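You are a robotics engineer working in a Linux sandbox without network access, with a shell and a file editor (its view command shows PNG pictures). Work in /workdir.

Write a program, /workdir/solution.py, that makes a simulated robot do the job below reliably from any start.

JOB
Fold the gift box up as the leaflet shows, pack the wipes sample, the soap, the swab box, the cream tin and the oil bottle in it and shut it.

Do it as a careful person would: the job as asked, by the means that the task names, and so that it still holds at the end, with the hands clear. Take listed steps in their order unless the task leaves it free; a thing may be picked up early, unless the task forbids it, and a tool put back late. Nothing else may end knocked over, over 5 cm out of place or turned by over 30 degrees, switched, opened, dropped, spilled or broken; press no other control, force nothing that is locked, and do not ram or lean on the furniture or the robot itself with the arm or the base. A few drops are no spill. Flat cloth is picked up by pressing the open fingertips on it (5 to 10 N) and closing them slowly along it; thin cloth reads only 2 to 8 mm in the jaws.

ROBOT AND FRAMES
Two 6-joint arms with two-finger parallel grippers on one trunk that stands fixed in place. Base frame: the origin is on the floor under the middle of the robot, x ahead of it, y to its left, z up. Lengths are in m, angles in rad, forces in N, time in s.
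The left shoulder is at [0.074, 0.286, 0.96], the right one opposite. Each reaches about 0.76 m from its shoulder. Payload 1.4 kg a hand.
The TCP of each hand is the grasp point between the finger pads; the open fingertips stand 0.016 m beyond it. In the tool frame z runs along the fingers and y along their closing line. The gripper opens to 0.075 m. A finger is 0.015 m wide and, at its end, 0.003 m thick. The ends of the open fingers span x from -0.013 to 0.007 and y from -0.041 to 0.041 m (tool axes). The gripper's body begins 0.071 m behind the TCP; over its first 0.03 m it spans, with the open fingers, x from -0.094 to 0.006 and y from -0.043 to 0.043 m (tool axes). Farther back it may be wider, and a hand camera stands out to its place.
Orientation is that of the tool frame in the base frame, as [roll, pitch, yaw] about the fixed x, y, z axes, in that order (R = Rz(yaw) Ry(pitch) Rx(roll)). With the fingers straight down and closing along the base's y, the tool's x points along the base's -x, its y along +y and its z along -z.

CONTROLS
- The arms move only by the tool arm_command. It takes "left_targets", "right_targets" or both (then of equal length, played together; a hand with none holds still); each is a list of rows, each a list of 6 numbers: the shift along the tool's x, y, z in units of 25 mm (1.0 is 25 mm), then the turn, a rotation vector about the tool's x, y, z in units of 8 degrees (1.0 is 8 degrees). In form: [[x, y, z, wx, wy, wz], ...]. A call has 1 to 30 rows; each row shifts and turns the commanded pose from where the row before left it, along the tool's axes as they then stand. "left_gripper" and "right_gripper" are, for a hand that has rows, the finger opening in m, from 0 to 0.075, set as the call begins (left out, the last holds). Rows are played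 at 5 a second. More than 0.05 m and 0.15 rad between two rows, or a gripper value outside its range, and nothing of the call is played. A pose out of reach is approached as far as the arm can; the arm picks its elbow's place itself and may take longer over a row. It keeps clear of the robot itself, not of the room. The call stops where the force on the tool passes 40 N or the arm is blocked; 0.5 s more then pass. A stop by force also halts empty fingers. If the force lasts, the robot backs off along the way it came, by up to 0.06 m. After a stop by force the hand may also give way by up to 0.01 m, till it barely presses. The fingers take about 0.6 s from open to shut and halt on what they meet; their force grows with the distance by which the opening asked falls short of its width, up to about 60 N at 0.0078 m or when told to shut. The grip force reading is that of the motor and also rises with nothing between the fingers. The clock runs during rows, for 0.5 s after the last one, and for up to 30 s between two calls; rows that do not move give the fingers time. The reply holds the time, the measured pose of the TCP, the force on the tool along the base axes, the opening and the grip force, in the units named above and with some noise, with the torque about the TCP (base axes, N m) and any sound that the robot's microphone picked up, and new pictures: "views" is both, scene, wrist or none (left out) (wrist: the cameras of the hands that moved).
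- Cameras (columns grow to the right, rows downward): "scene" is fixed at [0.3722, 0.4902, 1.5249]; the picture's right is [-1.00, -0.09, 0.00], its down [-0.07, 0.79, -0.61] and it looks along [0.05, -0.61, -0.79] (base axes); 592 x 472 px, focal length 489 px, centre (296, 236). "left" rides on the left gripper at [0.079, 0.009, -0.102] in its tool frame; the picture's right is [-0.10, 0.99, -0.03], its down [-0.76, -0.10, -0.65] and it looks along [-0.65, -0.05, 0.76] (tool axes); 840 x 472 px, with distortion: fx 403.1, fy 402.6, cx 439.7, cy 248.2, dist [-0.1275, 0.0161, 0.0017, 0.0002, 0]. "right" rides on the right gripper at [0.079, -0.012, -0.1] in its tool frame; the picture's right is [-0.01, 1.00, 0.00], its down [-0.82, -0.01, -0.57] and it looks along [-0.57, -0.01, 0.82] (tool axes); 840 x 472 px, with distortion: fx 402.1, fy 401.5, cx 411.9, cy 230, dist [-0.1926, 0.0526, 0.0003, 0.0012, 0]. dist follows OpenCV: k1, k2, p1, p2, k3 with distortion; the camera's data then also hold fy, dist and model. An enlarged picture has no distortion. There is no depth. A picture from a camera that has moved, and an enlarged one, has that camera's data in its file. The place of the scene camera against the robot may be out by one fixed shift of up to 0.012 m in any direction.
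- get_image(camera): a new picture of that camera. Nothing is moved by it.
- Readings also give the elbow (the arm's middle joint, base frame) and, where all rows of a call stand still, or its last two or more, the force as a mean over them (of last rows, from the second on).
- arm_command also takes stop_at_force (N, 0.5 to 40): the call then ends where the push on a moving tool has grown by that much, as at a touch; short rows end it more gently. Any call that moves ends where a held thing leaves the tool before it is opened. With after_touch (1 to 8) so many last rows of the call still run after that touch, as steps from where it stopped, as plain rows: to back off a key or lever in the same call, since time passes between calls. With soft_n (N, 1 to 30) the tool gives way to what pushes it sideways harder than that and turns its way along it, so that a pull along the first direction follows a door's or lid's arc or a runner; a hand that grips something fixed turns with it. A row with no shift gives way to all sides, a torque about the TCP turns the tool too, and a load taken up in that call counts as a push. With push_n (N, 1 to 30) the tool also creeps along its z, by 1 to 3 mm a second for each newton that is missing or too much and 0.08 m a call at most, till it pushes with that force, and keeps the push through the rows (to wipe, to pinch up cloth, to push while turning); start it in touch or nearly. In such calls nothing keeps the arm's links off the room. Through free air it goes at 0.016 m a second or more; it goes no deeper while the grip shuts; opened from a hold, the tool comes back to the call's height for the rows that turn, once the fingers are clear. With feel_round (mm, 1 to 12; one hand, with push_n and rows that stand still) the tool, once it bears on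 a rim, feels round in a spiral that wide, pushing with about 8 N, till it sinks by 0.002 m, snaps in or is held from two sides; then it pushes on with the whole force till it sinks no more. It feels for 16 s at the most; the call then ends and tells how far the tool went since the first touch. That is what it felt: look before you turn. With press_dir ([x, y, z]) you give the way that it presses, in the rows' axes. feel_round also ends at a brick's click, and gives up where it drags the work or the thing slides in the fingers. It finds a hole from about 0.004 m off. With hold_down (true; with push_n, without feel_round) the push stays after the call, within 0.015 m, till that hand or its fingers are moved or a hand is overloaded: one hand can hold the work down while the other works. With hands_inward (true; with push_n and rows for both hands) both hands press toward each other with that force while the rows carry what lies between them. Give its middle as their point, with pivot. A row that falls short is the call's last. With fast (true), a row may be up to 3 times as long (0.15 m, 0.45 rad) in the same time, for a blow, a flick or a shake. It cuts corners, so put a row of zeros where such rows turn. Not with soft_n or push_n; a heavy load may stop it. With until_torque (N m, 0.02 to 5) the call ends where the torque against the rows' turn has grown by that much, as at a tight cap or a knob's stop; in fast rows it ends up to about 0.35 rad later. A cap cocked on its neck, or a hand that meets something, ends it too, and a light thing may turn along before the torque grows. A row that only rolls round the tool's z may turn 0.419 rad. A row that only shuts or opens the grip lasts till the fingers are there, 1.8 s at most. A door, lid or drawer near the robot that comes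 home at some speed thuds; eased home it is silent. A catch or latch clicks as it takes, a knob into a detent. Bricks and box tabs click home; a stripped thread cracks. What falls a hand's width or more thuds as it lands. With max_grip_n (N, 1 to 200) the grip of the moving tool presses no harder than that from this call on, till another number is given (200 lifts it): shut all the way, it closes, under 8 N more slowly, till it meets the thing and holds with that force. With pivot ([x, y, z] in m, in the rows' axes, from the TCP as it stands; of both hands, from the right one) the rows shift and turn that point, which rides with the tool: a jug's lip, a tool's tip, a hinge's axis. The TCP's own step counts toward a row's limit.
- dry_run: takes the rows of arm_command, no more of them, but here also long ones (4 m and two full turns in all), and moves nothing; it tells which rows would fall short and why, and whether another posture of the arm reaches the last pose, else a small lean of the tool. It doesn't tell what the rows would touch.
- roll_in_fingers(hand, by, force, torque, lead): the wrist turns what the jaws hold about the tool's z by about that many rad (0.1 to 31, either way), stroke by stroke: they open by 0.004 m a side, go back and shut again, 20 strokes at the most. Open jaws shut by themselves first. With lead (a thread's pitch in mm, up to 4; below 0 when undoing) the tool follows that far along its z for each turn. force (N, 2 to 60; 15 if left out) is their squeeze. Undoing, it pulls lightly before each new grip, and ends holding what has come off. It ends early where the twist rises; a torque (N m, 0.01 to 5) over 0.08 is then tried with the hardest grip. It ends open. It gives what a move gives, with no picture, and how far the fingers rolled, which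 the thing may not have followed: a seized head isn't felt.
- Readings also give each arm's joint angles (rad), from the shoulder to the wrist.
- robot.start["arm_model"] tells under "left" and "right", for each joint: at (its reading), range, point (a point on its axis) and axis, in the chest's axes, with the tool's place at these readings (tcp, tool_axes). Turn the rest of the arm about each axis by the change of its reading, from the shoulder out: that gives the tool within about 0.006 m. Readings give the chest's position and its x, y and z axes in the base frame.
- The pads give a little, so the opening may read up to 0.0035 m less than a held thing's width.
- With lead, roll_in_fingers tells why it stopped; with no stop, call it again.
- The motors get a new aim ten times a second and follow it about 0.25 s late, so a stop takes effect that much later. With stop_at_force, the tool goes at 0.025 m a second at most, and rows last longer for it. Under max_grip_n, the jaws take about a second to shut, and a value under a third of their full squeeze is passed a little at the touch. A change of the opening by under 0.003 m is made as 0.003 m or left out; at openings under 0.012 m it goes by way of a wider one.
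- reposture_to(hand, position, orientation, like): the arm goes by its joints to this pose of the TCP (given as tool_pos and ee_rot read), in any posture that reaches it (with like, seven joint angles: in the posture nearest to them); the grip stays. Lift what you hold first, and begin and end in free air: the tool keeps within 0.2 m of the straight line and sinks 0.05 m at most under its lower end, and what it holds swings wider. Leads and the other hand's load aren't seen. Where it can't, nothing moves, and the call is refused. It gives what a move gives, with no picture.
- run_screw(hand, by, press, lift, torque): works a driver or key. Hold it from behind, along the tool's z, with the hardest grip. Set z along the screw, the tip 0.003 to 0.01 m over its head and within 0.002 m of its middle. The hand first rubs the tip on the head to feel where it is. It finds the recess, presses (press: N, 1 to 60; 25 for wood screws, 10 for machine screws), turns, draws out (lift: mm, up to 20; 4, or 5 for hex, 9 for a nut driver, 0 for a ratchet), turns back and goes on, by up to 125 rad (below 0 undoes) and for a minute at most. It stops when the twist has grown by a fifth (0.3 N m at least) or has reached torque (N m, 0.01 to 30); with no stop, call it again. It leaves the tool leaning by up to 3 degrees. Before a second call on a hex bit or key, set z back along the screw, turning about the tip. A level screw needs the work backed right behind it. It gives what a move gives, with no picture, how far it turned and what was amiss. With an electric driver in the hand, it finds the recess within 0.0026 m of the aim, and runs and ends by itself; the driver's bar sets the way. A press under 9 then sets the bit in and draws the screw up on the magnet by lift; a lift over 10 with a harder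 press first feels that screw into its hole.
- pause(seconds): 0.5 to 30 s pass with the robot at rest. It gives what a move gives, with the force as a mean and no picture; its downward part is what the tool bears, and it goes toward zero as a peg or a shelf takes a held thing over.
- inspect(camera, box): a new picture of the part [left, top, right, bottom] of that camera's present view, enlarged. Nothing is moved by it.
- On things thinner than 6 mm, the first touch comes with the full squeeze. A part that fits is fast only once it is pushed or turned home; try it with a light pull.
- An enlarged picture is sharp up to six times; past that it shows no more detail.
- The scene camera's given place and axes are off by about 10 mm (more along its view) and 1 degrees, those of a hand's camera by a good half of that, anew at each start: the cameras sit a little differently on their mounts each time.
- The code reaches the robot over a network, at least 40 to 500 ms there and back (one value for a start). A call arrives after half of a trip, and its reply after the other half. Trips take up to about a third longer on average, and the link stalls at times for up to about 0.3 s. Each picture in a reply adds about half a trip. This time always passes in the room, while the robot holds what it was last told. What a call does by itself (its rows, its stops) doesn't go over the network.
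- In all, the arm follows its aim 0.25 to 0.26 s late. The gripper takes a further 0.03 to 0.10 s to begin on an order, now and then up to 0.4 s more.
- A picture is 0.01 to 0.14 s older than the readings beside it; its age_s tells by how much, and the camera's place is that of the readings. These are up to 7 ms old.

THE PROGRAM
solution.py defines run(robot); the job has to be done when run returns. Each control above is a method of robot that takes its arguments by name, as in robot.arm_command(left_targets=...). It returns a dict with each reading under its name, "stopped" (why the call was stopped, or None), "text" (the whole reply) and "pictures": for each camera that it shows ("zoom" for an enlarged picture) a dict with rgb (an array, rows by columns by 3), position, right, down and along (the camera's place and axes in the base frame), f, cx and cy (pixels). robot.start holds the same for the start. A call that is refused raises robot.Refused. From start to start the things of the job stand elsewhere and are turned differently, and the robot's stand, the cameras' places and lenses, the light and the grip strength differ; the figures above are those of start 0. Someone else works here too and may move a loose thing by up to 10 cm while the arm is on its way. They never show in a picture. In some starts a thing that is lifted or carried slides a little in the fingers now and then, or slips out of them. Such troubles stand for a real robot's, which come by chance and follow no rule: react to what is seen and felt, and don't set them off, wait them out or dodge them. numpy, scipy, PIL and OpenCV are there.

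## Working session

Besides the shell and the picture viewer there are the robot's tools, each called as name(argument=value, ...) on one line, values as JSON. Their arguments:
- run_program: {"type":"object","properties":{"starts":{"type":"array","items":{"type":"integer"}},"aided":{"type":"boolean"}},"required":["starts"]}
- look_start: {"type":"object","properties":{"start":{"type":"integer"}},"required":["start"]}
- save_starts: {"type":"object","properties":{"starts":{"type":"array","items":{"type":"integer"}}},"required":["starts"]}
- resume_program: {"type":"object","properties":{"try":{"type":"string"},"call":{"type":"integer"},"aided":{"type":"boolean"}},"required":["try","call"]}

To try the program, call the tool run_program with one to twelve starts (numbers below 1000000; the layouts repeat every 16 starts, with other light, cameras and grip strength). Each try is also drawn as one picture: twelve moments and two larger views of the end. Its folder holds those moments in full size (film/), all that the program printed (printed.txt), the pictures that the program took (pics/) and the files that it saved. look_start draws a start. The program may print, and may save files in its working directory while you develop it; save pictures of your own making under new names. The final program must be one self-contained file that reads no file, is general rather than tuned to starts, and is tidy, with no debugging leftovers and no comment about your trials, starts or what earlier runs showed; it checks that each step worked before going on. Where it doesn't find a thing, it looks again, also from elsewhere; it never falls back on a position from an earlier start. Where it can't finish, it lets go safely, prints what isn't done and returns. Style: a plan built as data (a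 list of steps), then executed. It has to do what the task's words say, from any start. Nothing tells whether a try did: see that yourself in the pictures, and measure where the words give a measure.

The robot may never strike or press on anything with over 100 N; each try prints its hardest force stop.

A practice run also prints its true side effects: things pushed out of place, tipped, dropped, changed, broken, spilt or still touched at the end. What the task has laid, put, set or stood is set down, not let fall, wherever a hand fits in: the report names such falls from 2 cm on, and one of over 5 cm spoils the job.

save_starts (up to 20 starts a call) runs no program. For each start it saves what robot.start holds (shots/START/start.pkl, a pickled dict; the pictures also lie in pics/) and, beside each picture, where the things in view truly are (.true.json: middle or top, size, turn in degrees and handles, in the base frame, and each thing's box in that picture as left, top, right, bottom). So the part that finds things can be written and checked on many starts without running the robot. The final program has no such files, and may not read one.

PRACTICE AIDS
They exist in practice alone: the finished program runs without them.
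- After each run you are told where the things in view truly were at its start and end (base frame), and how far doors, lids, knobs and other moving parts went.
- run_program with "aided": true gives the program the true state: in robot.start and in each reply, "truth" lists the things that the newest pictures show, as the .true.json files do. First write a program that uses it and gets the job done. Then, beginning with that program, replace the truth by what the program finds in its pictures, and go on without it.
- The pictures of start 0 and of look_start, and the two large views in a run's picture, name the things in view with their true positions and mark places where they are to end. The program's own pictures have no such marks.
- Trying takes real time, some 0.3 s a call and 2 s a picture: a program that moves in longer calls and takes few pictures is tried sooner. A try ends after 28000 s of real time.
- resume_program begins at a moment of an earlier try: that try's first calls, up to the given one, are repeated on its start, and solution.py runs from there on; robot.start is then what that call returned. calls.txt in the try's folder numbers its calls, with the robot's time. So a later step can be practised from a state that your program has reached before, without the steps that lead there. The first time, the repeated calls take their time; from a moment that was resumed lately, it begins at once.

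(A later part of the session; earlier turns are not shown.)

run_program(starts=[176,177,178,179,180,181,182,183])

```text
start 176: the program ran to its end; ended at 2197 s after 932 calls; force stops 0; side effects: none; picture: runs/133_start176/film.png
truly, at the start (base frame, m): gift box middle [0.414, 0.071, 0.738], turned -87.0 degrees; wipes sample middle [0.337, -0.27, 0.748], turned 70.0 degrees; gift box inside top [0.416, 0.071, 0.74], turned -87.0 degrees; soap middle [0.511, -0.357, 0.747], turned 128.0 degrees; swab box middle [0.572, -0.136, 0.746], turned 70.0 degrees; cream tin middle [0.36, -0.189, 0.746], turned 3.0 degrees; oil bottle middle [0.437, -0.3, 0.746], turned 75.0 degrees; gift box inner wall middle [0.276, 0.064, 0.738], turned to 0.0 degrees (shut 90.0, open 0.0); gift box wall top middle [0.301, 0.065, 0.738], turned to 0.0 degrees (shut 90.0, open 0.0); gift box front wall middle [0.327, 0.067, 0.738], turned to -0.1 degrees (shut 90.0, open 0.0); gift box right front ear middle [0.332, -0.077, 0.738], turned to -0.0 degrees (shut 90.0, open 0.0); gift box right side middle [0.421, -0.073, 0.738], turned to -0.0 degrees (shut 90.0, open 0.0); gift box left front ear middle [0.318, 0.21, 0.738], turned to -0.0 degrees (shut 90.0, open 0.0); gift box back wall middle [0.501, 0.075, 0.738], turned to -0.0 degrees (shut 90.0, open 0.0); gift box left side middle [0.407, 0.215, 0.738], turned to -0.0 degrees (shut 90.0, open 0.0); gift box right back ear middle [0.507, -0.069, 0.738], turned to 0.0 degrees (shut 90.0, open 0.0)
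truly, at the end (base frame, m): gift box inside top [0.44, -0.037, 0.74], turned 33.0 degrees
truly, parts that move: gift box inner wall turns from 90 (shut) to 0 (open) degrees: 0 at the start, 0 to 111.3 on the way, 92.3 at the end; gift box wall top turns from 90 (shut) to 0 (open) degrees: 0 at the start, 0 to 98.4 on the way, 86.8 at the end; gift box front wall turns from 90 (shut) to 0 (open) degrees: -0.1 at the start, -0.1 to 90.5 on the way, 89.3 at the end; gift box right front ear turns from 90 (shut) to 0 (open) degrees: -0 at the start, -0.8 to 151.7 on the way, 89.6 at the end; gift box right side turns from 90 (shut) to 0 (open) degrees: -0 at the start, -0.1 to 132.3 on the way, 89.8 at the end; gift box left front ear turns from 90 (shut) to 0 (open) degrees: -0 at the start, -0.7 to 153.3 on the way, 89.6 at the end; gift box back wall turns from 90 (shut) to 0 (open) degrees: -0 at the start, -3.9 to 90.7 on the way, 87.4 at the end; gift box left side turns from 90 (shut) to 0 (open) degrees: -0 at the start, -0.1 to 132.1 on the way, 89.8 at the end
right side: bend an ear up
right side: lever it up by that ear
right side: stand it up
left side: bend an ear up
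left side: lever it up by that ear
left side: stand it up
left side's crease: press it home
right side's crease: press it home
right back ear: turn it in
right front ear: turn it in
left back ear: turn it in
left front ear: turn it in
front wall: start its fold
front wall: push it up
front wall: bend its top over
front wall: tuck the inner wall in
flap: start the fold of the back wall, which lifts the lid off the table
flap: fold it in
left wing: start its fold
left wing: crease it
right wing: start its fold
right wing: crease it
back wall: push it up
  trouble: the box has been moved
back wall: push it up
wipes sample: pack it
soap: pack it
  trouble: the soap is not where it was
soap: pack it
swab box: pack it
cream tin: pack it
oil bottle: pack it
lid: shut it with the wings and the flap inside
lid: shut it with the wings and the flap inside
The box is folded, packed and shut.

start 177: the program ran to its end; ended at 2647 s after 1046 calls; force stops 0; side effects: none; picture: runs/133_start177/film.png
truly, at the start (base frame, m): gift box middle [0.449, 0.17, 0.744], turned -23.0 degrees; wipes sample middle [0.367, -0.203, 0.753], turned -87.0 degrees; gift box inside top [0.45, 0.171, 0.745], turned -23.0 degrees; soap middle [0.557, -0.069, 0.752], turned 163.0 degrees; swab box middle [0.33, -0.033, 0.751], turned -72.0 degrees; cream tin middle [0.298, -0.2, 0.751], turned -76.0 degrees; oil bottle middle [0.434, -0.13, 0.751], turned 99.0 degrees; gift box left front ear middle [0.282, 0.144, 0.744], turned to -0.0 degrees (shut 90.0, open 0.0); gift box inner wall middle [0.395, 0.043, 0.744], turned to 0.0 degrees (shut 90.0, open 0.0); gift box left side middle [0.316, 0.226, 0.744], turned to -0.0 degrees (shut 90.0, open 0.0); gift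 box wall top middle [0.405, 0.066, 0.744], turned to 0.0 degrees (shut 90.0, open 0.0); gift box front wall middle [0.415, 0.09, 0.744], turned to -0.1 degrees (shut 90.0, open 0.0); gift box left back ear middle [0.35, 0.305, 0.744], turned to 0.0 degrees (shut 90.0, open 0.0); gift box right front ear middle [0.547, 0.031, 0.744], turned to -0.0 degrees (shut 90.0, open 0.0); gift box back wall middle [0.483, 0.25, 0.744], turned to -0.0 degrees (shut 90.0, open 0.0); gift box left lid wing middle [0.393, 0.379, 0.744], turned to 0.0 degrees (shut 90.0, open 0.0)
truly, at the end (base frame, m): gift box middle [0.367, 0.162, 0.744], turned -154.0 degrees; gift box inside top [0.368, 0.16, 0.745], turned -154.0 degrees; tub nozzle middle [0.48, 0.571, 0.755], turned -66.0 degrees; gift box wall top middle [0.34, 0.217, 0.789], turned to 87.8 degrees (shut 90.0, open 0.0); gift box front wall middle [0.339, 0.219, 0.766], turned to 89.3 degrees (shut 90.0, open 0.0); gift box inner wall middle [0.342, 0.213, 0.767], turned to 91.2 degrees (shut 90.0, open 0.0); gift box lid flap middle [0.344, 0.209, 0.764], turned to 84.2 degrees (shut 90.0, open 0.0)
truly, parts that move: gift box left front ear turns from 90 (shut) to 0 (open) degrees: -0 at the start, -1.2 to 153.1 on the way, 89.6 at the end; gift box inner wall turns from 90 (shut) to 0 (open) degrees: 0 at the start, 0 to 111.1 on the way, 91.2 at the end; gift box left side turns from 90 (shut) to 0 (open) degrees: -0 at the start, -0.1 to 132.1 on the way, 89.9 at the end; gift box wall top turns from 90 (shut) to 0 (open) degrees: 0 at the start, 0 to 98 on the way, 87.8 at the end; gift box front wall turns from 90 (shut) to 0 (open) degrees: -0.1 at the start, -0.1 to 90.4 on the way, 89.3 at the end; gift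 box left back ear turns from 90 (shut) to 0 (open) degrees: 0 at the start, 0 to 156.9 on the way, 92.6 at the end; gift box right front ear turns from 90 (shut) to 0 (open) degrees: -0 at the start, -1.3 to 152 on the way, 89.6 at the end; gift box back wall turns from 90 (shut) to 0 (open) degrees: -0 at the start, -3.5 to 90.7 on the way, 87.7 at the end
right side: bend an ear up
right side: lever it up by that ear
right side: stand it up
left side: bend an ear up
left side: lever it up by that ear
left side: stand it up
left side's crease: press it home
right side's crease: press it home
right back ear: turn it in
right front ear: turn it in
left back ear: turn it in
left front ear: turn it in
front wall: start its fold
front wall: push it up
front wall: bend its top over
front wall: tuck the inner wall in
  trouble: a move ended early (stopped in row 7 (left hand): the held thing left the tool; the commanded pose is now the measured one)
front wall: tuck the inner wall in
flap: start the fold of the back wall, which lifts the lid off the table
flap: fold it in
left wing: start its fold
left wing: crease it
right wing: start its fold
right wing: crease it
back wall: push it up
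wipes sample: pack it
soap: pack it
swab box: pack it
cream tin: pack it
oil bottle: pack it
lid: shut it with the wings and the flap inside
The box is folded, packed and shut.

start 178: the program ran to its end; ended at 2322 s after 996 calls; force stops 0; side effects: none; picture: runs/133_start178/film.png
truly, at the start (base frame, m): gift box middle [0.367, 0.252, 0.735], turned -23.0 degrees; wipes sample middle [0.339, 0.049, 0.744], turned -179.0 degrees; gift box inside top [0.368, 0.254, 0.736], turned -23.0 degrees; soap middle [0.25, -0.024, 0.743], turned 168.0 degrees; swab box middle [0.387, -0.071, 0.742], turned 21.0 degrees; cream tin middle [0.508, -0.006, 0.742], turned 115.0 degrees; oil bottle middle [0.303, -0.094, 0.742], turned 102.0 degrees; gift box front wall middle [0.333, 0.173, 0.735], turned to -0.1 degrees (shut 90.0, open 0.0); gift box wall top middle [0.323, 0.149, 0.735], turned to 0.0 degrees (shut 90.0, open 0.0); gift box inner wall middle [0.313, 0.125, 0.735], turned to 0.0 degrees (shut 90.0, open 0.0); gift box back wall middle [0.401, 0.332, 0.735], turned to -0.0 degrees (shut 90.0, open 0.0); gift box left front ear middle [0.2, 0.227, 0.735], turned to -0.0 degrees (shut 90.0, open 0.0); gift box right front ear middle [0.465, 0.114, 0.735], turned to -0.0 degrees (shut 90.0, open 0.0); gift box left side middle [0.235, 0.309, 0.735], turned to -0.0 degrees (shut 90.0, open 0.0); gift box right side middle [0.5, 0.196, 0.735], turned to -0.0 degrees (shut 90.0, open 0.0); gift box left back ear middle [0.269, 0.388, 0.735], turned to 0.0 degrees (shut 90.0, open 0.0)
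truly, at the end (base frame, m): gift box middle [0.329, 0.095, 0.734], turned -6.0 degrees; tub nozzle middle [0.178, 0.666, 0.746], turned -46.0 degrees; tub nozzle middle [0.329, 0.662, 0.746], turned -125.0 degrees; wipes roll middle [0.227, 0.795, 0.774], turned -99.0 degrees; wipes roll middle [0.366, 0.809, 0.774], turned -34.0 degrees; tub nozzle middle [0.467, 0.683, 0.746], turned -143.0 degrees; wipes roll middle [0.442, 0.759, 0.774], turned -71.0 degrees
truly, parts that move: gift box front wall turns from 90 (shut) to 0 (open) degrees: -0.1 at the start, -4 to 90.6 on the way, 89.3 at the end; gift box wall top turns from 90 (shut) to 0 (open) degrees: 0 at the start, 0 to 98.2 on the way, 86.6 at the end; gift box inner wall turns from 90 (shut) to 0 (open) degrees: 0 at the start, 0 to 109.5 on the way, 92.5 at the end; gift box back wall turns from 90 (shut) to 0 (open) degrees: -0 at the start, -3.5 to 90.7 on the way, 87.4 at the end; gift box left front ear turns from 90 (shut) to 0 (open) degrees: -0 at the start, -1.4 to 153.8 on the way, 89.6 at the end; gift box right front ear turns from 90 (shut) to 0 (open) degrees: -0 at the start, -0 to 153.5 on the way, 89.6 at the end; gift box left side turns from 90 (shut) to 0 (open) degrees: -0 at the start, -0 to 132.2 on the way, 89.7 at the end; gift box right side turns from 90 (shut) to 0 (open) degrees: -0 at the start, -0.1 to 132 on the way, 89.7 at the end
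right side: bend an ear up
right side: lever it up by that ear
right side: stand it up
left side: bend an ear up
left side: lever it up by that ear
left side: stand it up
left side's crease: press it home
right side's crease: press it home
right back ear: turn it in
right front ear: turn it in
left back ear: turn it in
left front ear: turn it in
front wall: start its fold
front wall: push it up
front wall: bend its top over
front wall: tuck the inner wall in
  trouble: the wipes sample is not where it was
front wall: tuck the inner wall in
flap: start the fold of the back wall, which lifts the lid off the table
flap: fold it in
left wing: start its fold
left wing: crease it
right wing: start its fold
right wing: crease it
back wall: push it up
wipes sample: pack it
soap: pack it
swab box: pack it
cream tin: pack it
oil bottle: pack it
lid: shut it with the wings and the flap inside
The box is folded, packed and shut.

start 179: the program ran to its end; ended at 2639 s after 1017 calls; force stops 0; side effects: none; picture: runs/133_start179/film.png
truly, at the start (base frame, m): gift box middle [0.291, 0.141, 0.74], turned -73.0 degrees; wipes sample middle [0.474, -0.17, 0.749], turned 150.0 degrees; gift box inside top [0.293, 0.142, 0.741], turned -73.0 degrees; soap middle [0.458, -0.061, 0.748], turned -16.0 degrees; swab box middle [0.32, -0.143, 0.747], turned 86.0 degrees; cream tin middle [0.258, -0.06, 0.749], turned 62.0 degrees; oil bottle middle [0.362, -0.076, 0.747], turned -20.0 degrees; gift box right front ear middle [0.247, -0.023, 0.74], turned to -0.0 degrees (shut 90.0, open 0.0); gift box right side middle [0.333, 0.003, 0.74], turned to -0.0 degrees (shut 90.0, open 0.0); gift box right back ear middle [0.415, 0.028, 0.74], turned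 to 0.0 degrees (shut 90.0, open 0.0); gift box front wall middle [0.208, 0.116, 0.74], turned to -0.0 degrees (shut 90.0, open 0.0); gift box wall top middle [0.183, 0.109, 0.74], turned to -0.0 degrees (shut 90.0, open 0.0); gift box inner wall middle [0.159, 0.101, 0.74], turned to -0.0 degrees (shut 90.0, open 0.0); gift box back wall middle [0.374, 0.166, 0.74], turned to -0.0 degrees (shut 90.0, open 0.0); gift box right lid wing middle [0.493, 0.063, 0.74], turned to 0.0 degrees (shut 90.0, open 0.0); gift box left front ear middle [0.164, 0.253, 0.74], turned to 0.0 degrees (shut 90.0, open 0.0)
truly, at the end (base frame, m): gift box middle [0.41, 0.052, 0.74], turned 13.0 degrees; gift box inside top [0.41, 0.053, 0.741], turned 13.0 degrees
truly, parts that move: gift box right front ear turns from 90 (shut) to 0 (open) degrees: -0 at the start, -0.8 to 156.3 on the way, 89.6 at the end; gift box right side turns from 90 (shut) to 0 (open) degrees: -0 at the start, -0.1 to 131.9 on the way, 89 at the end; gift box right back ear turns from 90 (shut) to 0 (open) degrees: 0 at the start, 0 to 157.9 on the way, 89.6 at the end; gift box front wall turns from 90 (shut) to 0 (open) degrees: -0 at the start, -0.1 to 92 on the way, 89.4 at the end; gift box wall top turns from 90 (shut) to 0 (open) degrees: -0 at the start, -0 to 98.3 on the way, 85.9 at the end; gift box inner wall turns from 90 (shut) to 0 (open) degrees: -0 at the start, -0 to 111.3 on the way, 93.2 at the end; gift box back wall turns from 90 (shut) to 0 (open) degrees: -0 at the start, -3.9 to 90.7 on the way, 87.5 at the end; gift box right lid wing turns from 90 (shut) to 0 (open) degrees: 0 at the start, 0 to 162.2 on the way, 96.7 at the end
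right side: bend an ear up
right side: lever it up by that ear
right side: stand it up
left side: bend an ear up
left side: lever it up by that ear
left side: stand it up
left side's crease: press it home
right side's crease: press it home
right back ear: turn it in
right front ear: turn it in
left back ear: turn it in
left front ear: turn it in
front wall: start its fold
front wall: push it up
front wall: bend its top over
front wall: tuck the inner wall in
flap: start the fold of the back wall, which lifts the lid off the table
flap: fold it in
left wing: start its fold
left wing: crease it
right wing: start its fold
right wing: crease it
back wall: push it up
wipes sample: pack it
  trouble: the wipes sample is not where it was
wipes sample: pack it
soap: pack it
swab box: pack it
cream tin: pack it
oil bottle: pack it
lid: shut it with the wings and the flap inside
The box is folded, packed and shut.

start 180: the program ran to its end; ended at 2246 s after 966 calls; force stops 0; side effects: none; picture: runs/133_start180/film.png
truly, at the start (base frame, m): gift box middle [0.336, 0.264, 0.74], turned 76.0 degrees; wipes sample middle [0.553, 0.061, 0.749], turned 102.0 degrees; gift box inside top [0.334, 0.265, 0.742], turned 76.0 degrees; soap middle [0.461, 0.046, 0.748], turned -104.0 degrees; swab box middle [0.346, 0.05, 0.747], turned 135.0 degrees; cream tin middle [0.505, -0.052, 0.747], turned -154.0 degrees; oil bottle middle [0.393, -0.085, 0.747], turned 21.0 degrees; gift box back wall middle [0.252, 0.286, 0.74], turned to -0.0 degrees (shut 90.0, open 0.0); gift box front wall middle [0.42, 0.243, 0.74], turned to -0.1 degrees (shut 90.0, open 0.0); gift box left side middle [0.301, 0.125, 0.74], turned to -0.0 degrees (shut 90.0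, open 0.0); gift box wall top middle [0.445, 0.237, 0.74], turned to 0.0 degrees (shut 90.0, open 0.0); gift box left back ear middle [0.217, 0.146, 0.74], turned to 0.0 degrees (shut 90.0, open 0.0); gift box left front ear middle [0.387, 0.103, 0.74], turned to -0.0 degrees (shut 90.0, open 0.0); gift box inner wall middle [0.47, 0.23, 0.74], turned to 0.0 degrees (shut 90.0, open 0.0); gift box lid middle [0.173, 0.306, 0.74], turned to 0.1 degrees (shut 90.0, open 0.0); gift box right side middle [0.371, 0.404, 0.74], turned to -0.0 degrees (shut 90.0, open 0.0)
truly, at the end (base frame, m): gift box middle [0.406, 0.177, 0.74], turned -169.0 degrees; gift box inside top [0.406, 0.176, 0.741], turned -169.0 degrees; gift box wall top middle [0.394, 0.237, 0.785], turned to 87.1 degrees (shut 90.0, open 0.0); gift box front wall middle [0.394, 0.24, 0.763], turned to 89.3 degrees (shut 90.0, open 0.0); gift box inner wall middle [0.395, 0.233, 0.763], turned to 91.9 degrees (shut 90.0, open 0.0); gift box lid flap middle [0.396, 0.229, 0.76], turned to 83.8 degrees (shut 90.0, open 0.0); gift box right side middle [0.286, 0.154, 0.763], turned to 89.8 degrees (shut 90.0, open 0.0); gift box right lid wing middle [0.293, 0.15, 0.765], turned to 95.9 degrees (shut 90.0, open 0.0)
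truly, parts that move: gift box back wall turns from 90 (shut) to 0 (open) degrees: -0 at the start, -3.7 to 90.7 on the way, 87.4 at the end; gift box front wall turns from 90 (shut) to 0 (open) degrees: -0.1 at the start, -4.1 to 92.6 on the way, 89.3 at the end; gift box left side turns from 90 (shut) to 0 (open) degrees: -0 at the start, -0 to 132.3 on the way, 89.8 at the end; gift box wall top turns from 90 (shut) to 0 (open) degrees: 0 at the start, 0 to 98.3 on the way, 87.1 at the end; gift box left back ear turns from 90 (shut) to 0 (open) degrees: 0 at the start, -0.4 to 157.8 on the way, 89.4 at the end; gift box left front ear turns from 90 (shut) to 0 (open) degrees: -0 at the start, -0 to 152.2 on the way, 89.6 at the end; gift box inner wall turns from 90 (shut) to 0 (open) degrees: 0 at the start, 0 to 110.7 on the way, 91.9 at the end; gift box lid turns from 90 (shut) to 0 (open) degrees: 0.1 at the start, -0.9 to 95.8 on the way, 95.8 at the end
right side: bend an ear up
right side: lever it up by that ear
right side: stand it up
left side: bend an ear up
left side: lever it up by that ear
left side: stand it up
left side's crease: press it home
right side's crease: press it home
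right back ear: turn it in
right front ear: turn it in
left back ear: turn it in
left front ear: turn it in
front wall: start its fold
  trouble: the wipes sample is not where it was
front wall: start its fold
front wall: push it up
front wall: bend its top over
front wall: tuck the inner wall in
flap: start the fold of the back wall, which lifts the lid off the table
flap: fold it in
left wing: start its fold
left wing: crease it
right wing: start its fold
right wing: crease it
back wall: push it up
wipes sample: pack it
soap: pack it
swab box: pack it
  trouble: a move ended early (stopped in row 7 (left hand): the held thing left the tool; the commanded pose is now the measured one)
swab box: pack it
cream tin: pack it
oil bottle: pack it
  trouble: the oil bottle is not where it was
oil bottle: pack it
  trouble: the oil bottle is not where it was
lid: shut it with the wings and the flap inside
The box is folded, packed and shut.

start 181: the program ran to its end; ended at 2561 s after 1104 calls; force stops 0; side effects: none; picture: runs/133_start181/film.png
truly, at the start (base frame, m): gift box middle [0.394, 0.336, 0.745], turned -9.0 degrees; wipes sample middle [0.413, -0.049, 0.754], turned -55.0 degrees; gift box inside top [0.394, 0.337, 0.746], turned -9.0 degrees; soap middle [0.509, -0.054, 0.753], turned -83.0 degrees; swab box middle [0.396, 0.087, 0.752], turned 14.0 degrees; cream tin middle [0.468, -0.131, 0.752], turned 13.0 degrees; oil bottle middle [0.253, -0.049, 0.752], turned 116.0 degrees; gift box front wall middle [0.38, 0.25, 0.745], turned to -0.1 degrees (shut 90.0, open 0.0); gift box left front ear middle [0.237, 0.27, 0.745], turned to -0.0 degrees (shut 90.0, open 0.0); gift box wall top middle [0.376, 0.224, 0.745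], turned to 0.0 degrees (shut 90.0, open 0.0); gift box left side middle [0.251, 0.358, 0.745], turned to -0.0 degrees (shut 90.0, open 0.0); gift box inner wall middle [0.372, 0.199, 0.745], turned to 0.0 degrees (shut 90.0, open 0.0); gift box back wall middle [0.407, 0.421, 0.745], turned to -0.0 degrees (shut 90.0, open 0.0); gift box left back ear middle [0.265, 0.443, 0.745], turned to 0.0 degrees (shut 90.0, open 0.0); gift box right front ear middle [0.522, 0.225, 0.745], turned to -0.0 degrees (shut 90.0, open 0.0); gift box right side middle [0.536, 0.313, 0.745], turned to -0.0 degrees (shut 90.0, open 0.0)
truly, at the end (base frame, m): gift box middle [0.325, 0.206, 0.745], turned -136.0 degrees; wipes sample middle [0.385, 0.254, 0.757], turned -45.0 degrees; gift box inside top [0.326, 0.204, 0.746], turned -136.0 degrees; soap middle [0.318, 0.228, 0.756], turned 44.0 degrees; swab box middle [0.346, 0.19, 0.755], turned -136.0 degrees; oil bottle middle [0.253, -0.049, 0.752], turned 116.0 degrees; tub nozzle middle [0.28, 0.604, 0.756], turned -126.0 degrees; gift box wall top middle [0.282, 0.25, 0.79], turned to 86.0 degrees (shut 90.0, open 0.0); gift box front wall middle [0.28, 0.252, 0.767], turned to 89.4 degrees (shut 90.0, open 0.0); gift box inner wall middle [0.285, 0.247, 0.768], turned to 93.0 degrees (shut 90.0, open 0.0); wipes roll middle [0.332, 0.765, 0.785], turned -58.0 degrees; tub nozzle middle [0.421, 0.676, 0.756], turned -42.0 degrees; gift box left side middle [0.412, 0.29, 0.767], turned to 89.7 degrees (shut 90.0, open 0.0); wipes roll middle [0.415, 0.763, 0.785], turned -128.0 degrees; gift box left back ear middle [0.435, 0.229, 0.767], turned to 91.9 degrees (shut 90.0, open 0.0); wipes roll middle [0.48, 0.766, 0.785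], turned -128.0 degrees
truly, parts that move: gift box front wall turns from 90 (shut) to 0 (open) degrees: -0.1 at the start, -4.1 to 90.5 on the way, 89.4 at the end; gift box left front ear turns from 90 (shut) to 0 (open) degrees: -0 at the start, -0 to 149.3 on the way, 89.6 at the end; gift box wall top turns from 90 (shut) to 0 (open) degrees: 0 at the start, 0 to 97 on the way, 86 at the end; gift box left side turns from 90 (shut) to 0 (open) degrees: -0 at the start, -0 to 131.9 on the way, 89.7 at the end; gift box inner wall turns from 90 (shut) to 0 (open) degrees: 0 at the start, 0 to 108.8 on the way, 93 at the end; gift box back wall turns from 90 (shut) to 0 (open) degrees: -0 at the start, -1 to 83.3 on the way, 41.6 at the end; gift box left back ear turns from 90 (shut) to 0 (open) degrees: 0 at the start, -0.5 to 155.2 on the way, 91.9 at the end; gift box right front ear turns from 90 (shut) to 0 (open) degrees: -0 at the start, -0 to 155 on the way, 89.6 at the end
right side: bend an ear up
right side: lever it up by that ear
right side: stand it up
left side: bend an ear up
left side: lever it up by that ear
left side: stand it up
left side's crease: press it home
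right side's crease: press it home
right back ear: turn it in
right front ear: turn it in
left back ear: turn it in
left front ear: turn it in
front wall: start its fold
front wall: push it up
front wall: bend its top over
front wall: tuck the inner wall in
front wall: tuck the inner wall in
front wall: tuck the inner wall in
flap: start the fold of the back wall, which lifts the lid off the table
flap: fold it in
left wing: start its fold
left wing: crease it
right wing: start its fold
right wing: crease it
back wall: push it up
wipes sample: pack it
soap: pack it
swab box: pack it
cream tin: pack it
  trouble: a move ended early (stopped in row 15 (right hand): the held thing left the tool; the commanded pose is now the measured one)
cream tin: pack it
  trouble: the cream tin is not where it was
cream tin: pack it
  trouble: the cream tin cannot be got at
cream tin: pack it
  trouble: the cream tin cannot be got at
cream tin: pack it
  trouble: the cream tin cannot be got at
cream tin: pack it
  trouble: the cream tin cannot be got at
cream tin: pack it
  trouble: the cream tin cannot be got at
cream tin: pack it
  trouble: the cream tin cannot be got at
cream tin: pack it
  trouble: the cream tin cannot be got at
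cream tin: pack it
  trouble: the cream tin cannot be got at
cream tin: pack it
  trouble: the cream tin cannot be got at
Giving up: the step does not work. Not done: cream tin, oil bottle, wipes sample, soap, swab box, lid.

start 182: the program ran to its end; ended at 2243 s after 967 calls; force stops 0; side effects: none; picture: runs/133_start182/film.png
truly, at the start (base frame, m): gift box middle [0.375, 0.277, 0.742], turned -118.0 degrees; wipes sample middle [0.588, -0.012, 0.752], turned -67.0 degrees; gift box inside top [0.376, 0.276, 0.744], turned -118.0 degrees; soap middle [0.496, -0.166, 0.751], turned 112.0 degrees; swab box middle [0.416, -0.08, 0.75], turned 53.0 degrees; cream tin middle [0.345, -0.12, 0.75], turned 113.0 degrees; oil bottle middle [0.597, -0.119, 0.75], turned 11.0 degrees; gift box right side middle [0.307, 0.149, 0.742], turned to -0.0 degrees (shut 90.0, open 0.0); gift box right back ear middle [0.383, 0.109, 0.742], turned to 0.0 degrees (shut 90.0, open 0.0); gift box back wall middle [0.451, 0.236, 0.742], turned to -0.0 degrees (shut 90.0, open 0.0); gift box right front ear middle [0.228, 0.191, 0.742], turned to -0.0 degrees (shut 90.0, open 0.0); gift box front wall middle [0.298, 0.318, 0.742], turned to -0.1 degrees (shut 90.0, open 0.0); gift box right lid wing middle [0.463, 0.079, 0.742], turned to 0.0 degrees (shut 90.0, open 0.0); gift box wall top middle [0.275, 0.33, 0.742], turned to 0.0 degrees (shut 90.0, open 0.0); gift box lid middle [0.523, 0.198, 0.742], turned to 0.1 degrees (shut 90.0, open 0.0); gift box inner wall middle [0.253, 0.341, 0.742], turned to 0.0 degrees (shut 90.0, open 0.0)
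truly, at the end (base frame, m): gift box middle [0.369, 0.187, 0.742], turned -163.0 degrees; gift box inside top [0.37, 0.185, 0.744], turned -163.0 degrees; tub nozzle middle [0.282, 0.515, 0.754], turned -109.0 degrees; wipes roll middle [0.282, 0.69, 0.782], turned -66.0 degrees; wipes roll middle [0.375, 0.691, 0.782], turned -88.0 degrees; tub nozzle middle [0.418, 0.509, 0.754], turned -125.0 degrees; wipes roll middle [0.458, 0.663, 0.782], turned -145.0 degrees; gift box wall top middle [0.352, 0.245, 0.787], turned to 87.4 degrees (shut 90.0, open 0.0); tub nozzle middle [0.483, 0.543, 0.754], turned -136.0 degrees; gift box front wall middle [0.351, 0.249, 0.765], turned to 89.3 degrees (shut 90.0, open 0.0); gift box inner wall middle [0.353, 0.242, 0.766], turned to 91.7 degrees (shut 90.0, open 0.0); gift box lid flap middle [0.354, 0.237, 0.762], turned to 83.8 degrees (shut 90.0, open 0.0); gift box lid middle [0.371, 0.18, 0.784], turned to 95.8 degrees (shut 90.0, open 0.0); gift box right side middle [0.253, 0.152, 0.765], turned to 89.8 degrees (shut 90.0, open 0.0); gift box right lid wing middle [0.259, 0.148, 0.767], turned to 91.3 degrees (shut 90.0, open 0.0)
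truly, parts that move: gift box right side turns from 90 (shut) to 0 (open) degrees: -0 at the start, -0.1 to 132.5 on the way, 89.8 at the end; gift box right back ear turns from 90 (shut) to 0 (open) degrees: 0 at the start, -0.9 to 154.3 on the way, 89.4 at the end; gift box back wall turns from 90 (shut) to 0 (open) degrees: -0 at the start, -3.4 to 90.7 on the way, 87.4 at the end; gift box right front ear turns from 90 (shut) to 0 (open) degrees: -0 at the start, -0 to 153.7 on the way, 89.6 at the end; gift box front wall turns from 90 (shut) to 0 (open) degrees: -0.1 at the start, -3.7 to 91.9 on the way, 89.3 at the end; gift box right lid wing turns from 90 (shut) to 0 (open) degrees: 0 at the start, 0 to 152.7 on the way, 91.3 at the end; gift box wall top turns from 90 (shut) to 0 (open) degrees: 0 at the start, 0 to 98.5 on the way, 87.4 at the end; gift box lid turns from 90 (shut) to 0 (open) degrees: 0.1 at the start, -0.7 to 95.8 on the way, 95.8 at the end
left side: bend an ear up
left side: lever it up by that ear
left side: stand it up
right side: bend an ear up
right side: lever it up by that ear
right side: stand it up
right side's crease: press it home
left side's crease: press it home
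left back ear: turn it in
left front ear: turn it in
right back ear: turn it in
right front ear: turn it in
front wall: start its fold
front wall: push it up
front wall: bend its top over
front wall: tuck the inner wall in
flap: start the fold of the back wall, which lifts the lid off the table
flap: fold it in
right wing: start its fold
right wing: crease it
left wing: start its fold
left wing: crease it
back wall: push it up
back wall: push it up
  trouble: the box has been moved
back wall: push it up
wipes sample: pack it
soap: pack it
swab box: pack it
cream tin: pack it
oil bottle: pack it
lid: shut it with the wings and the flap inside
The box is folded, packed and shut.

start 183: the program ran to its end; ended at 3531 s after 1333 calls; force stops 0; side effects: none; picture: runs/133_start183/film.png
truly, at the start (base frame, m): gift box middle [0.452, 0.218, 0.734], turned -97.0 degrees; wipes sample middle [0.459, -0.239, 0.744], turned -92.0 degrees; gift box inside top [0.454, 0.218, 0.736], turned -97.0 degrees; soap middle [0.592, -0.1, 0.743], turned -77.0 degrees; swab box middle [0.286, -0.206, 0.742], turned 82.0 degrees; cream tin middle [0.323, -0.095, 0.742], turned 174.0 degrees; oil bottle middle [0.348, -0.021, 0.742], turned 66.0 degrees; gift box front wall middle [0.366, 0.228, 0.734], turned to -0.1 degrees (shut 90.0, open 0.0); gift box wall top middle [0.34, 0.231, 0.734], turned to 0.0 degrees (shut 90.0, open 0.0); gift box inner wall middle [0.315, 0.234, 0.734], turned to 0.0 degrees (shut 90.0, open 0.0); gift box right front ear middle [0.347, 0.085, 0.734], turned to -0.0 degrees (shut 90.0, open 0.0); gift box right side middle [0.435, 0.075, 0.734], turned to -0.0 degrees (shut 90.0, open 0.0); gift box back wall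 middle [0.538, 0.208, 0.734], turned to -0.0 degrees (shut 90.0, open 0.0); gift box right back ear middle [0.521, 0.065, 0.734], turned to 0.0 degrees (shut 90.0, open 0.0); gift box left front ear middle [0.38, 0.371, 0.734], turned to -0.0 degrees (shut 90.0, open 0.0); gift box left side middle [0.469, 0.361, 0.734], turned to -0.0 degrees (shut 90.0, open 0.0)
truly, at the end (base frame, m): gift box inside top [0.463, -0.013, 0.736], turned -9.0 degrees
truly, parts that move: gift box front wall turns from 90 (shut) to 0 (open) degrees: -0.1 at the start, -0.1 to 90.8 on the way, 89.3 at the end; gift box wall top turns from 90 (shut) to 0 (open) degrees: 0 at the start, 0 to 97.9 on the way, 88.6 at the end; gift box inner wall turns from 90 (shut) to 0 (open) degrees: 0 at the start, 0 to 108.7 on the way, 90.5 at the end; gift box right front ear turns from 90 (shut) to 0 (open) degrees: -0 at the start, -0.8 to 158.2 on the way, 89.6 at the end; gift box right side turns from 90 (shut) to 0 (open) degrees: -0 at the start, -0 to 131.8 on the way, 89.8 at the end; gift box back wall turns from 90 (shut) to 0 (open) degrees: -0 at the start, -3.8 to 90.6 on the way, 87.4 at the end; gift box right back ear turns from 90 (shut) to 0 (open) degrees: 0 at the start, 0 to 157.7 on the way, 89.4 at the end; gift box left front ear turns from 90 (shut) to 0 (open) degrees: -0 at the start, -1.9 to 151.8 on the way, 89.6 at the end
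left side: bend an ear up
left side: lever it up by that ear
left side: stand it up
right side: bend an ear up
right side: lever it up by that ear
right side: stand it up
right side's crease: press it home
left side's crease: press it home
left back ear: turn it in
left front ear: turn it in
right back ear: turn it in
right front ear: turn it in
front wall: start its fold
front wall: push it up
front wall: bend its top over
front wall: tuck the inner wall in
flap: start the fold of the back wall, which lifts the lid off the table
flap: fold it in
right wing: start its fold
right wing: crease it
left wing: start its fold
left wing: crease it
back wall: push it up
wipes sample: pack it
soap: pack it
swab box: pack it
cream tin: pack it
oil bottle: pack it
lid: shut it with the wings and the flap inside
lid: shut it with the wings and the flap inside
lid: shut it with the wings and the flap inside
lid: shut it with the wings and the flap inside
lid: shut it with the wings and the flap inside
lid: shut it with the wings and the flap inside
lid: shut it with the wings and the flap inside
  trouble: a pose is out of reach
lid: shut it with the wings and the flap inside
lid: shut it with the wings and the flap inside
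lid: shut it with the wings and the flap inside
lid: shut it with the wings and the flap inside
The box is folded, packed and shut.
```

```bash
cd /workdir && python dev/ends.py '133_*' && cat dev/ends.py && ls runs/133_start181 runs/133_start181/film && ls runs/133_start181/pics | tail -40 && nproc
```

```text
"""ends.py RUNGLOB: for each try, the look before the last step and the last two pictures"""
import sys,cv2,numpy as np,glob,re
rows=[]
for d in sorted(sum((glob.glob(f'/workdir/runs/{g}') for g in sys.argv[1:]),[])):
    fs=sorted(glob.glob(d+'/pics/*.png'),key=lambda f:int(f.split('/')[-1].split('_')[0])); ns=[int(f.split('/')[-1].split('_')[0]) for f in fs]
    k=max(i for i in range(1,len(ns)) if ns[i]-ns[i-1]>14)
    row=[]
    for f in (fs[k-3],fs[k-2],fs[-2],fs[-1]):
        im=cv2.imread(f); L=np.log(cv2.GaussianBlur(im,(0,0),2)+25.); p=L[...,0]+L[...,2]-2*L[...,1]
        u=np.uint8(np.clip((p+.3)*200,0,255)); t,m=cv2.threshold(u,0,1,cv2.THRESH_OTSU); m=np.uint8(p>max(np.percentile(p,99)-.2,np.median(p)+.08))
        m=cv2.morphologyEx(cv2.morphologyEx(m,cv2.MORPH_OPEN,np.ones((7,7))),cv2.MORPH_CLOSE,np.ones((31,31)))
        n,lab,st,c=cv2.connectedComponentsWithStats(m)
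        x,y,w,h=st[1+st[1:,4].argmax(),:4] if n>1 else (0,0,840,472); s=max(w/4,h/3,70)*1.15
        M=np.float32([[100/s,0,200-(x+w/2)*100/s],[0,100/s,150-(y+h/2)*100/s]])*.6; im=cv2.warpAffine(cv2.GaussianBlur(im,(0,0),.6),M,(240,180)); row.append(im)
    cv2.putText(row[0],d.split('start')[-1],(3,14),0,.5,(0,255,255),1); rows.append(np.hstack(row))
if len(rows)%2: rows.append(rows[0]*0)
cv2.imwrite('/tmp/m.png',np.vstack([np.hstack(rows[i:i+2]) for i in range(0,len(rows),2)]))
runs/133_start181:
calls.txt
film
film.png
pics
printed.txt
solution.py

runs/133_start181/film:
00_0s.png
01_46s.png
02_116s.png
03_213s.png
04_346s.png
05_545s.png
06_850s.png
07_1052s.png
08_1305s.png
09_1626s.png
10_2115s.png
11_2561s.png
898_right.json
898_right.png
903_left.json
903_left.png
916_left.json
916_left.png
921_left.json
921_left.png
922_right.json
922_right.png
928_left.json
928_left.png
937_left.json
937_left.png
942_left.json
942_left.png
943_right.json
943_right.png
948_left.json
948_left.png
958_left.json
958_left.png
963_left.json
963_left.png
964_right.json
964_right.png
967_left.json
967_left.png
977_left.json
977_left.png
978_right.json
978_right.png
983_right.json
983_right.png
995_left.json
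995_left.png
996_right.json
996_right.png
999_right.json
999_right.png
2
```

View /tmp/m.png

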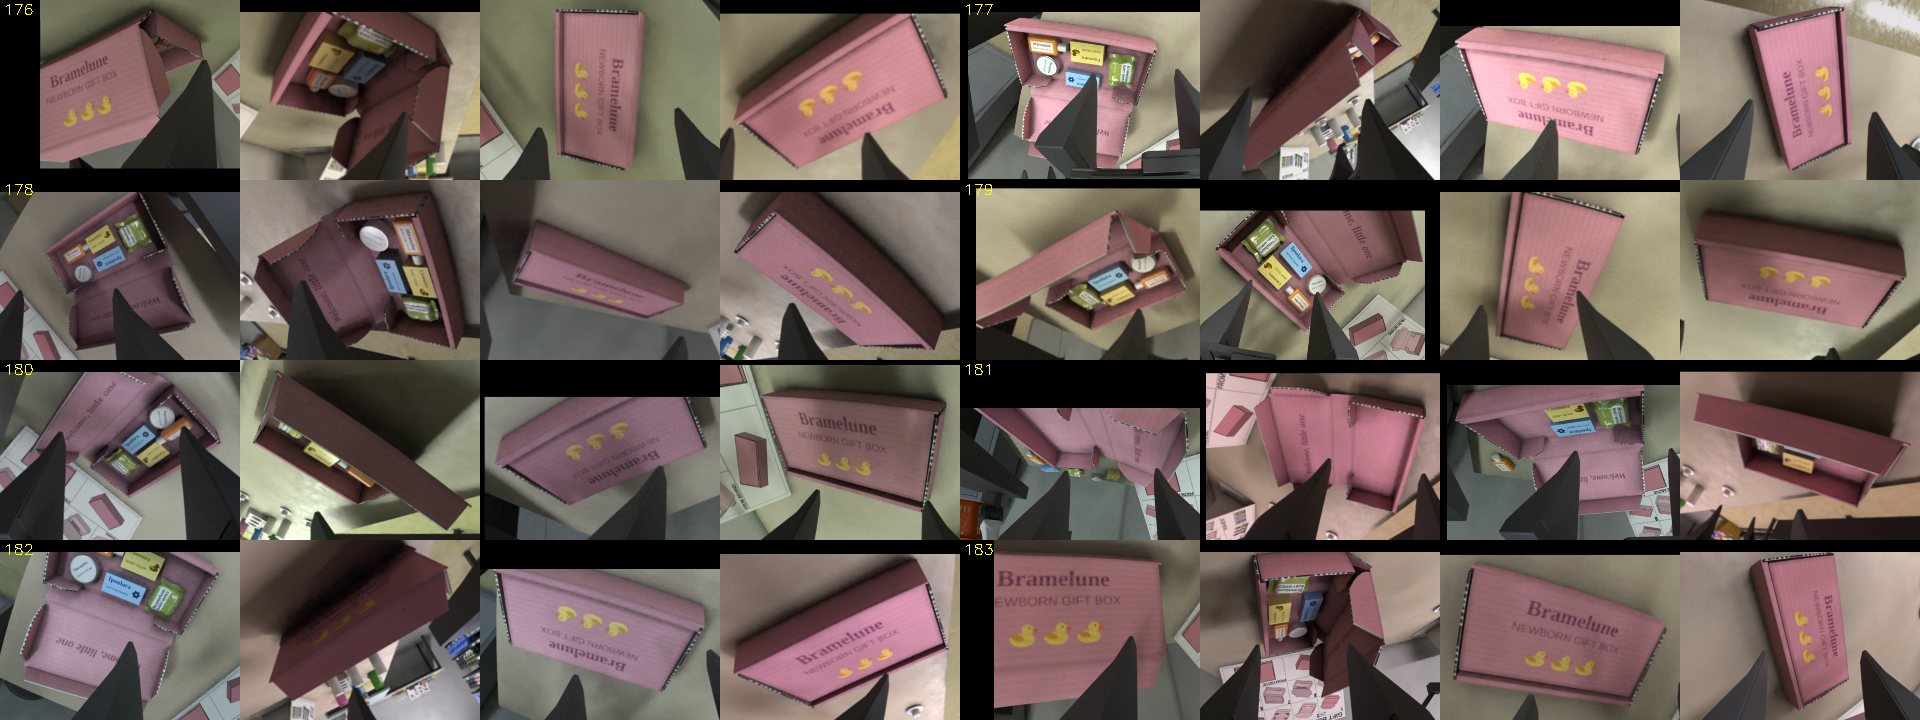

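View /workdir/runs/133_start181/film.png

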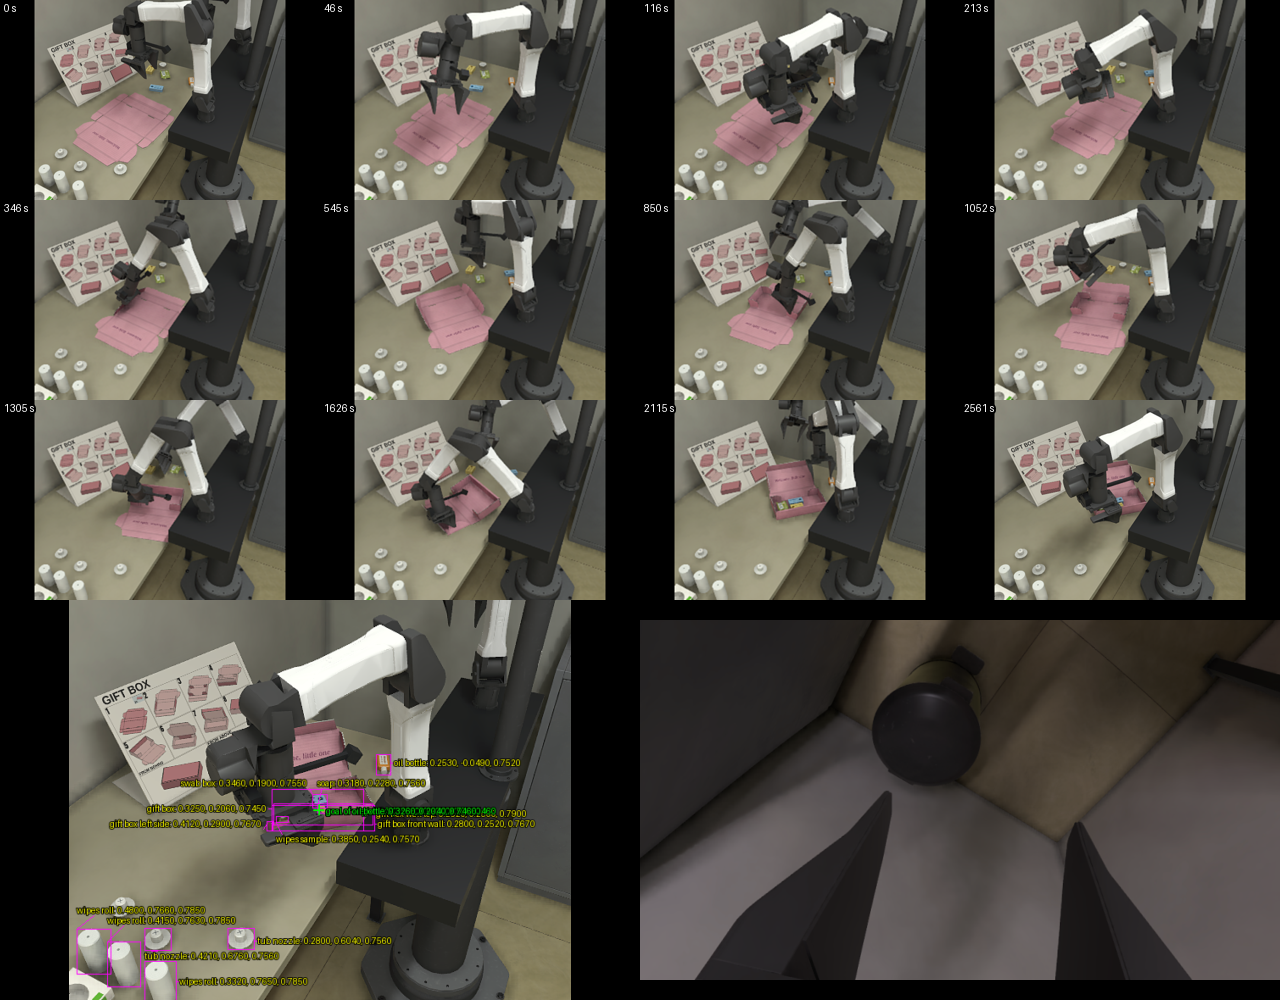

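```bash
cd /workdir && cat dev/mont.py && sed -n '975,1104p' runs/133_start181/calls.txt | cut -c1-150 | grep -n -v "XXXX" | head -70; wc -l src/*.py
```

```text
import sys,cv2,numpy as np,glob
run=sys.argv[1]; cols=int(sys.argv[2]); W=int(sys.argv[3]); ims=[]
for n in sys.argv[4:]:
    f=(glob.glob(f'/workdir/runs/{run}/pics/{n}_*.png') or glob.glob(f'/workdir/runs/{n}'))[0]; im=cv2.imread(f); im=cv2.resize(im,(W,W*9//16),interpolation=cv2.INTER_AREA); cv2.putText(im,n[:14],(4,16),0,.5,(0,255,255),1); ims.append(im)
while len(ims)%cols: ims.append(ims[0]*0)
cv2.imwrite('/tmp/m.png',np.vstack([np.hstack(ims[i:i+cols]) for i in range(0,len(ims),cols)]))
1:975 2244.2 s reposture_to
2:976 2244.3 s get_image
3:977 2251.0 s arm_command
4:978 2251.9 s arm_command
5:979 2252.7 s reposture_to
6:980 2257.8 s arm_command
7:981 2258.6 s reposture_to
8:982 2258.7 s get_image
9:983 2263.6 s arm_command
10:984 2264.4 s reposture_to
11:985 2269.4 s arm_command
12:986 2270.2 s reposture_to
13:987 2270.3 s get_image
14:988 2272.1 s arm_command
15:989 2272.9 s reposture_to
16:990 2273.0 s get_image
17:991 2278.5 s arm_command
18:992 2279.3 s reposture_to
19:993 2285.4 s arm_command
20:994 2286.2 s reposture_to
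21:995 2286.3 s get_image
22:996 2288.8 s arm_command
23:997 2289.6 s reposture_to
24:998 2289.7 s get_image
25:999 2296.5 s arm_command
26:1000 2297.9 s arm_command
27:1001 2298.7 s reposture_to
28:1002 2303.4 s arm_command
29:1003 2304.2 s reposture_to
30:1004 2304.4 s get_image
31:1005 2306.3 s arm_command
32:1006 2307.1 s reposture_to
33:1007 2307.2 s get_image
34:1008 2311.7 s arm_command
35:1009 2312.4 s reposture_to
36:1010 2317.3 s arm_command
37:1011 2318.2 s reposture_to
38:1012 2318.3 s get_image
39:1013 2323.2 s arm_command
40:1014 2323.9 s reposture_to
41:1015 2326.4 s arm_command
42:1016 2327.1 s reposture_to
43:1017 2327.2 s get_image
44:1018 2329.5 s arm_command
45:1019 2330.3 s reposture_to
46:1020 2336.7 s arm_command
47:1021 2337.5 s reposture_to
48:1022 2337.6 s get_image
49:1023 2339.8 s arm_command
50:1024 2340.6 s reposture_to
51:1025 2340.6 s get_image
52:1026 2343.2 s arm_command
53:1027 2344.1 s reposture_to
54:1028 2344.1 s get_image
55:1029 2348.8 s arm_command
56:1030 2349.6 s reposture_to
57:1031 2349.6 s get_image
58:1032 2352.5 s arm_command
59:1033 2353.3 s reposture_to
60:1034 2353.3 s get_image
61:1035 2357.8 s arm_command
62:1036 2358.6 s reposture_to
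63:1037 2358.7 s get_image
64:1038 2361.3 s arm_command
65:1039 2362.1 s reposture_to
66:1040 2362.2 s get_image
67:1041 2376.3 s arm_command
68:1042 2377.1 s reposture_to
69:1043 2382.1 s arm_command
70:1044 2382.9 s reposture_to
   124 src/a_geom.py
   203 src/b_arm.py
   123 src/c_box.py
   167 src/d_view.py
   204 src/e_room.py
   197 src/ef_track.py
    80 src/eg_gifts.py
   446 src/f_ops.py
   191 src/g_job.py
   212 src/gg_watch.py
   363 src/h_plan.py
   165 src/i_steps.py
  2475 total
```

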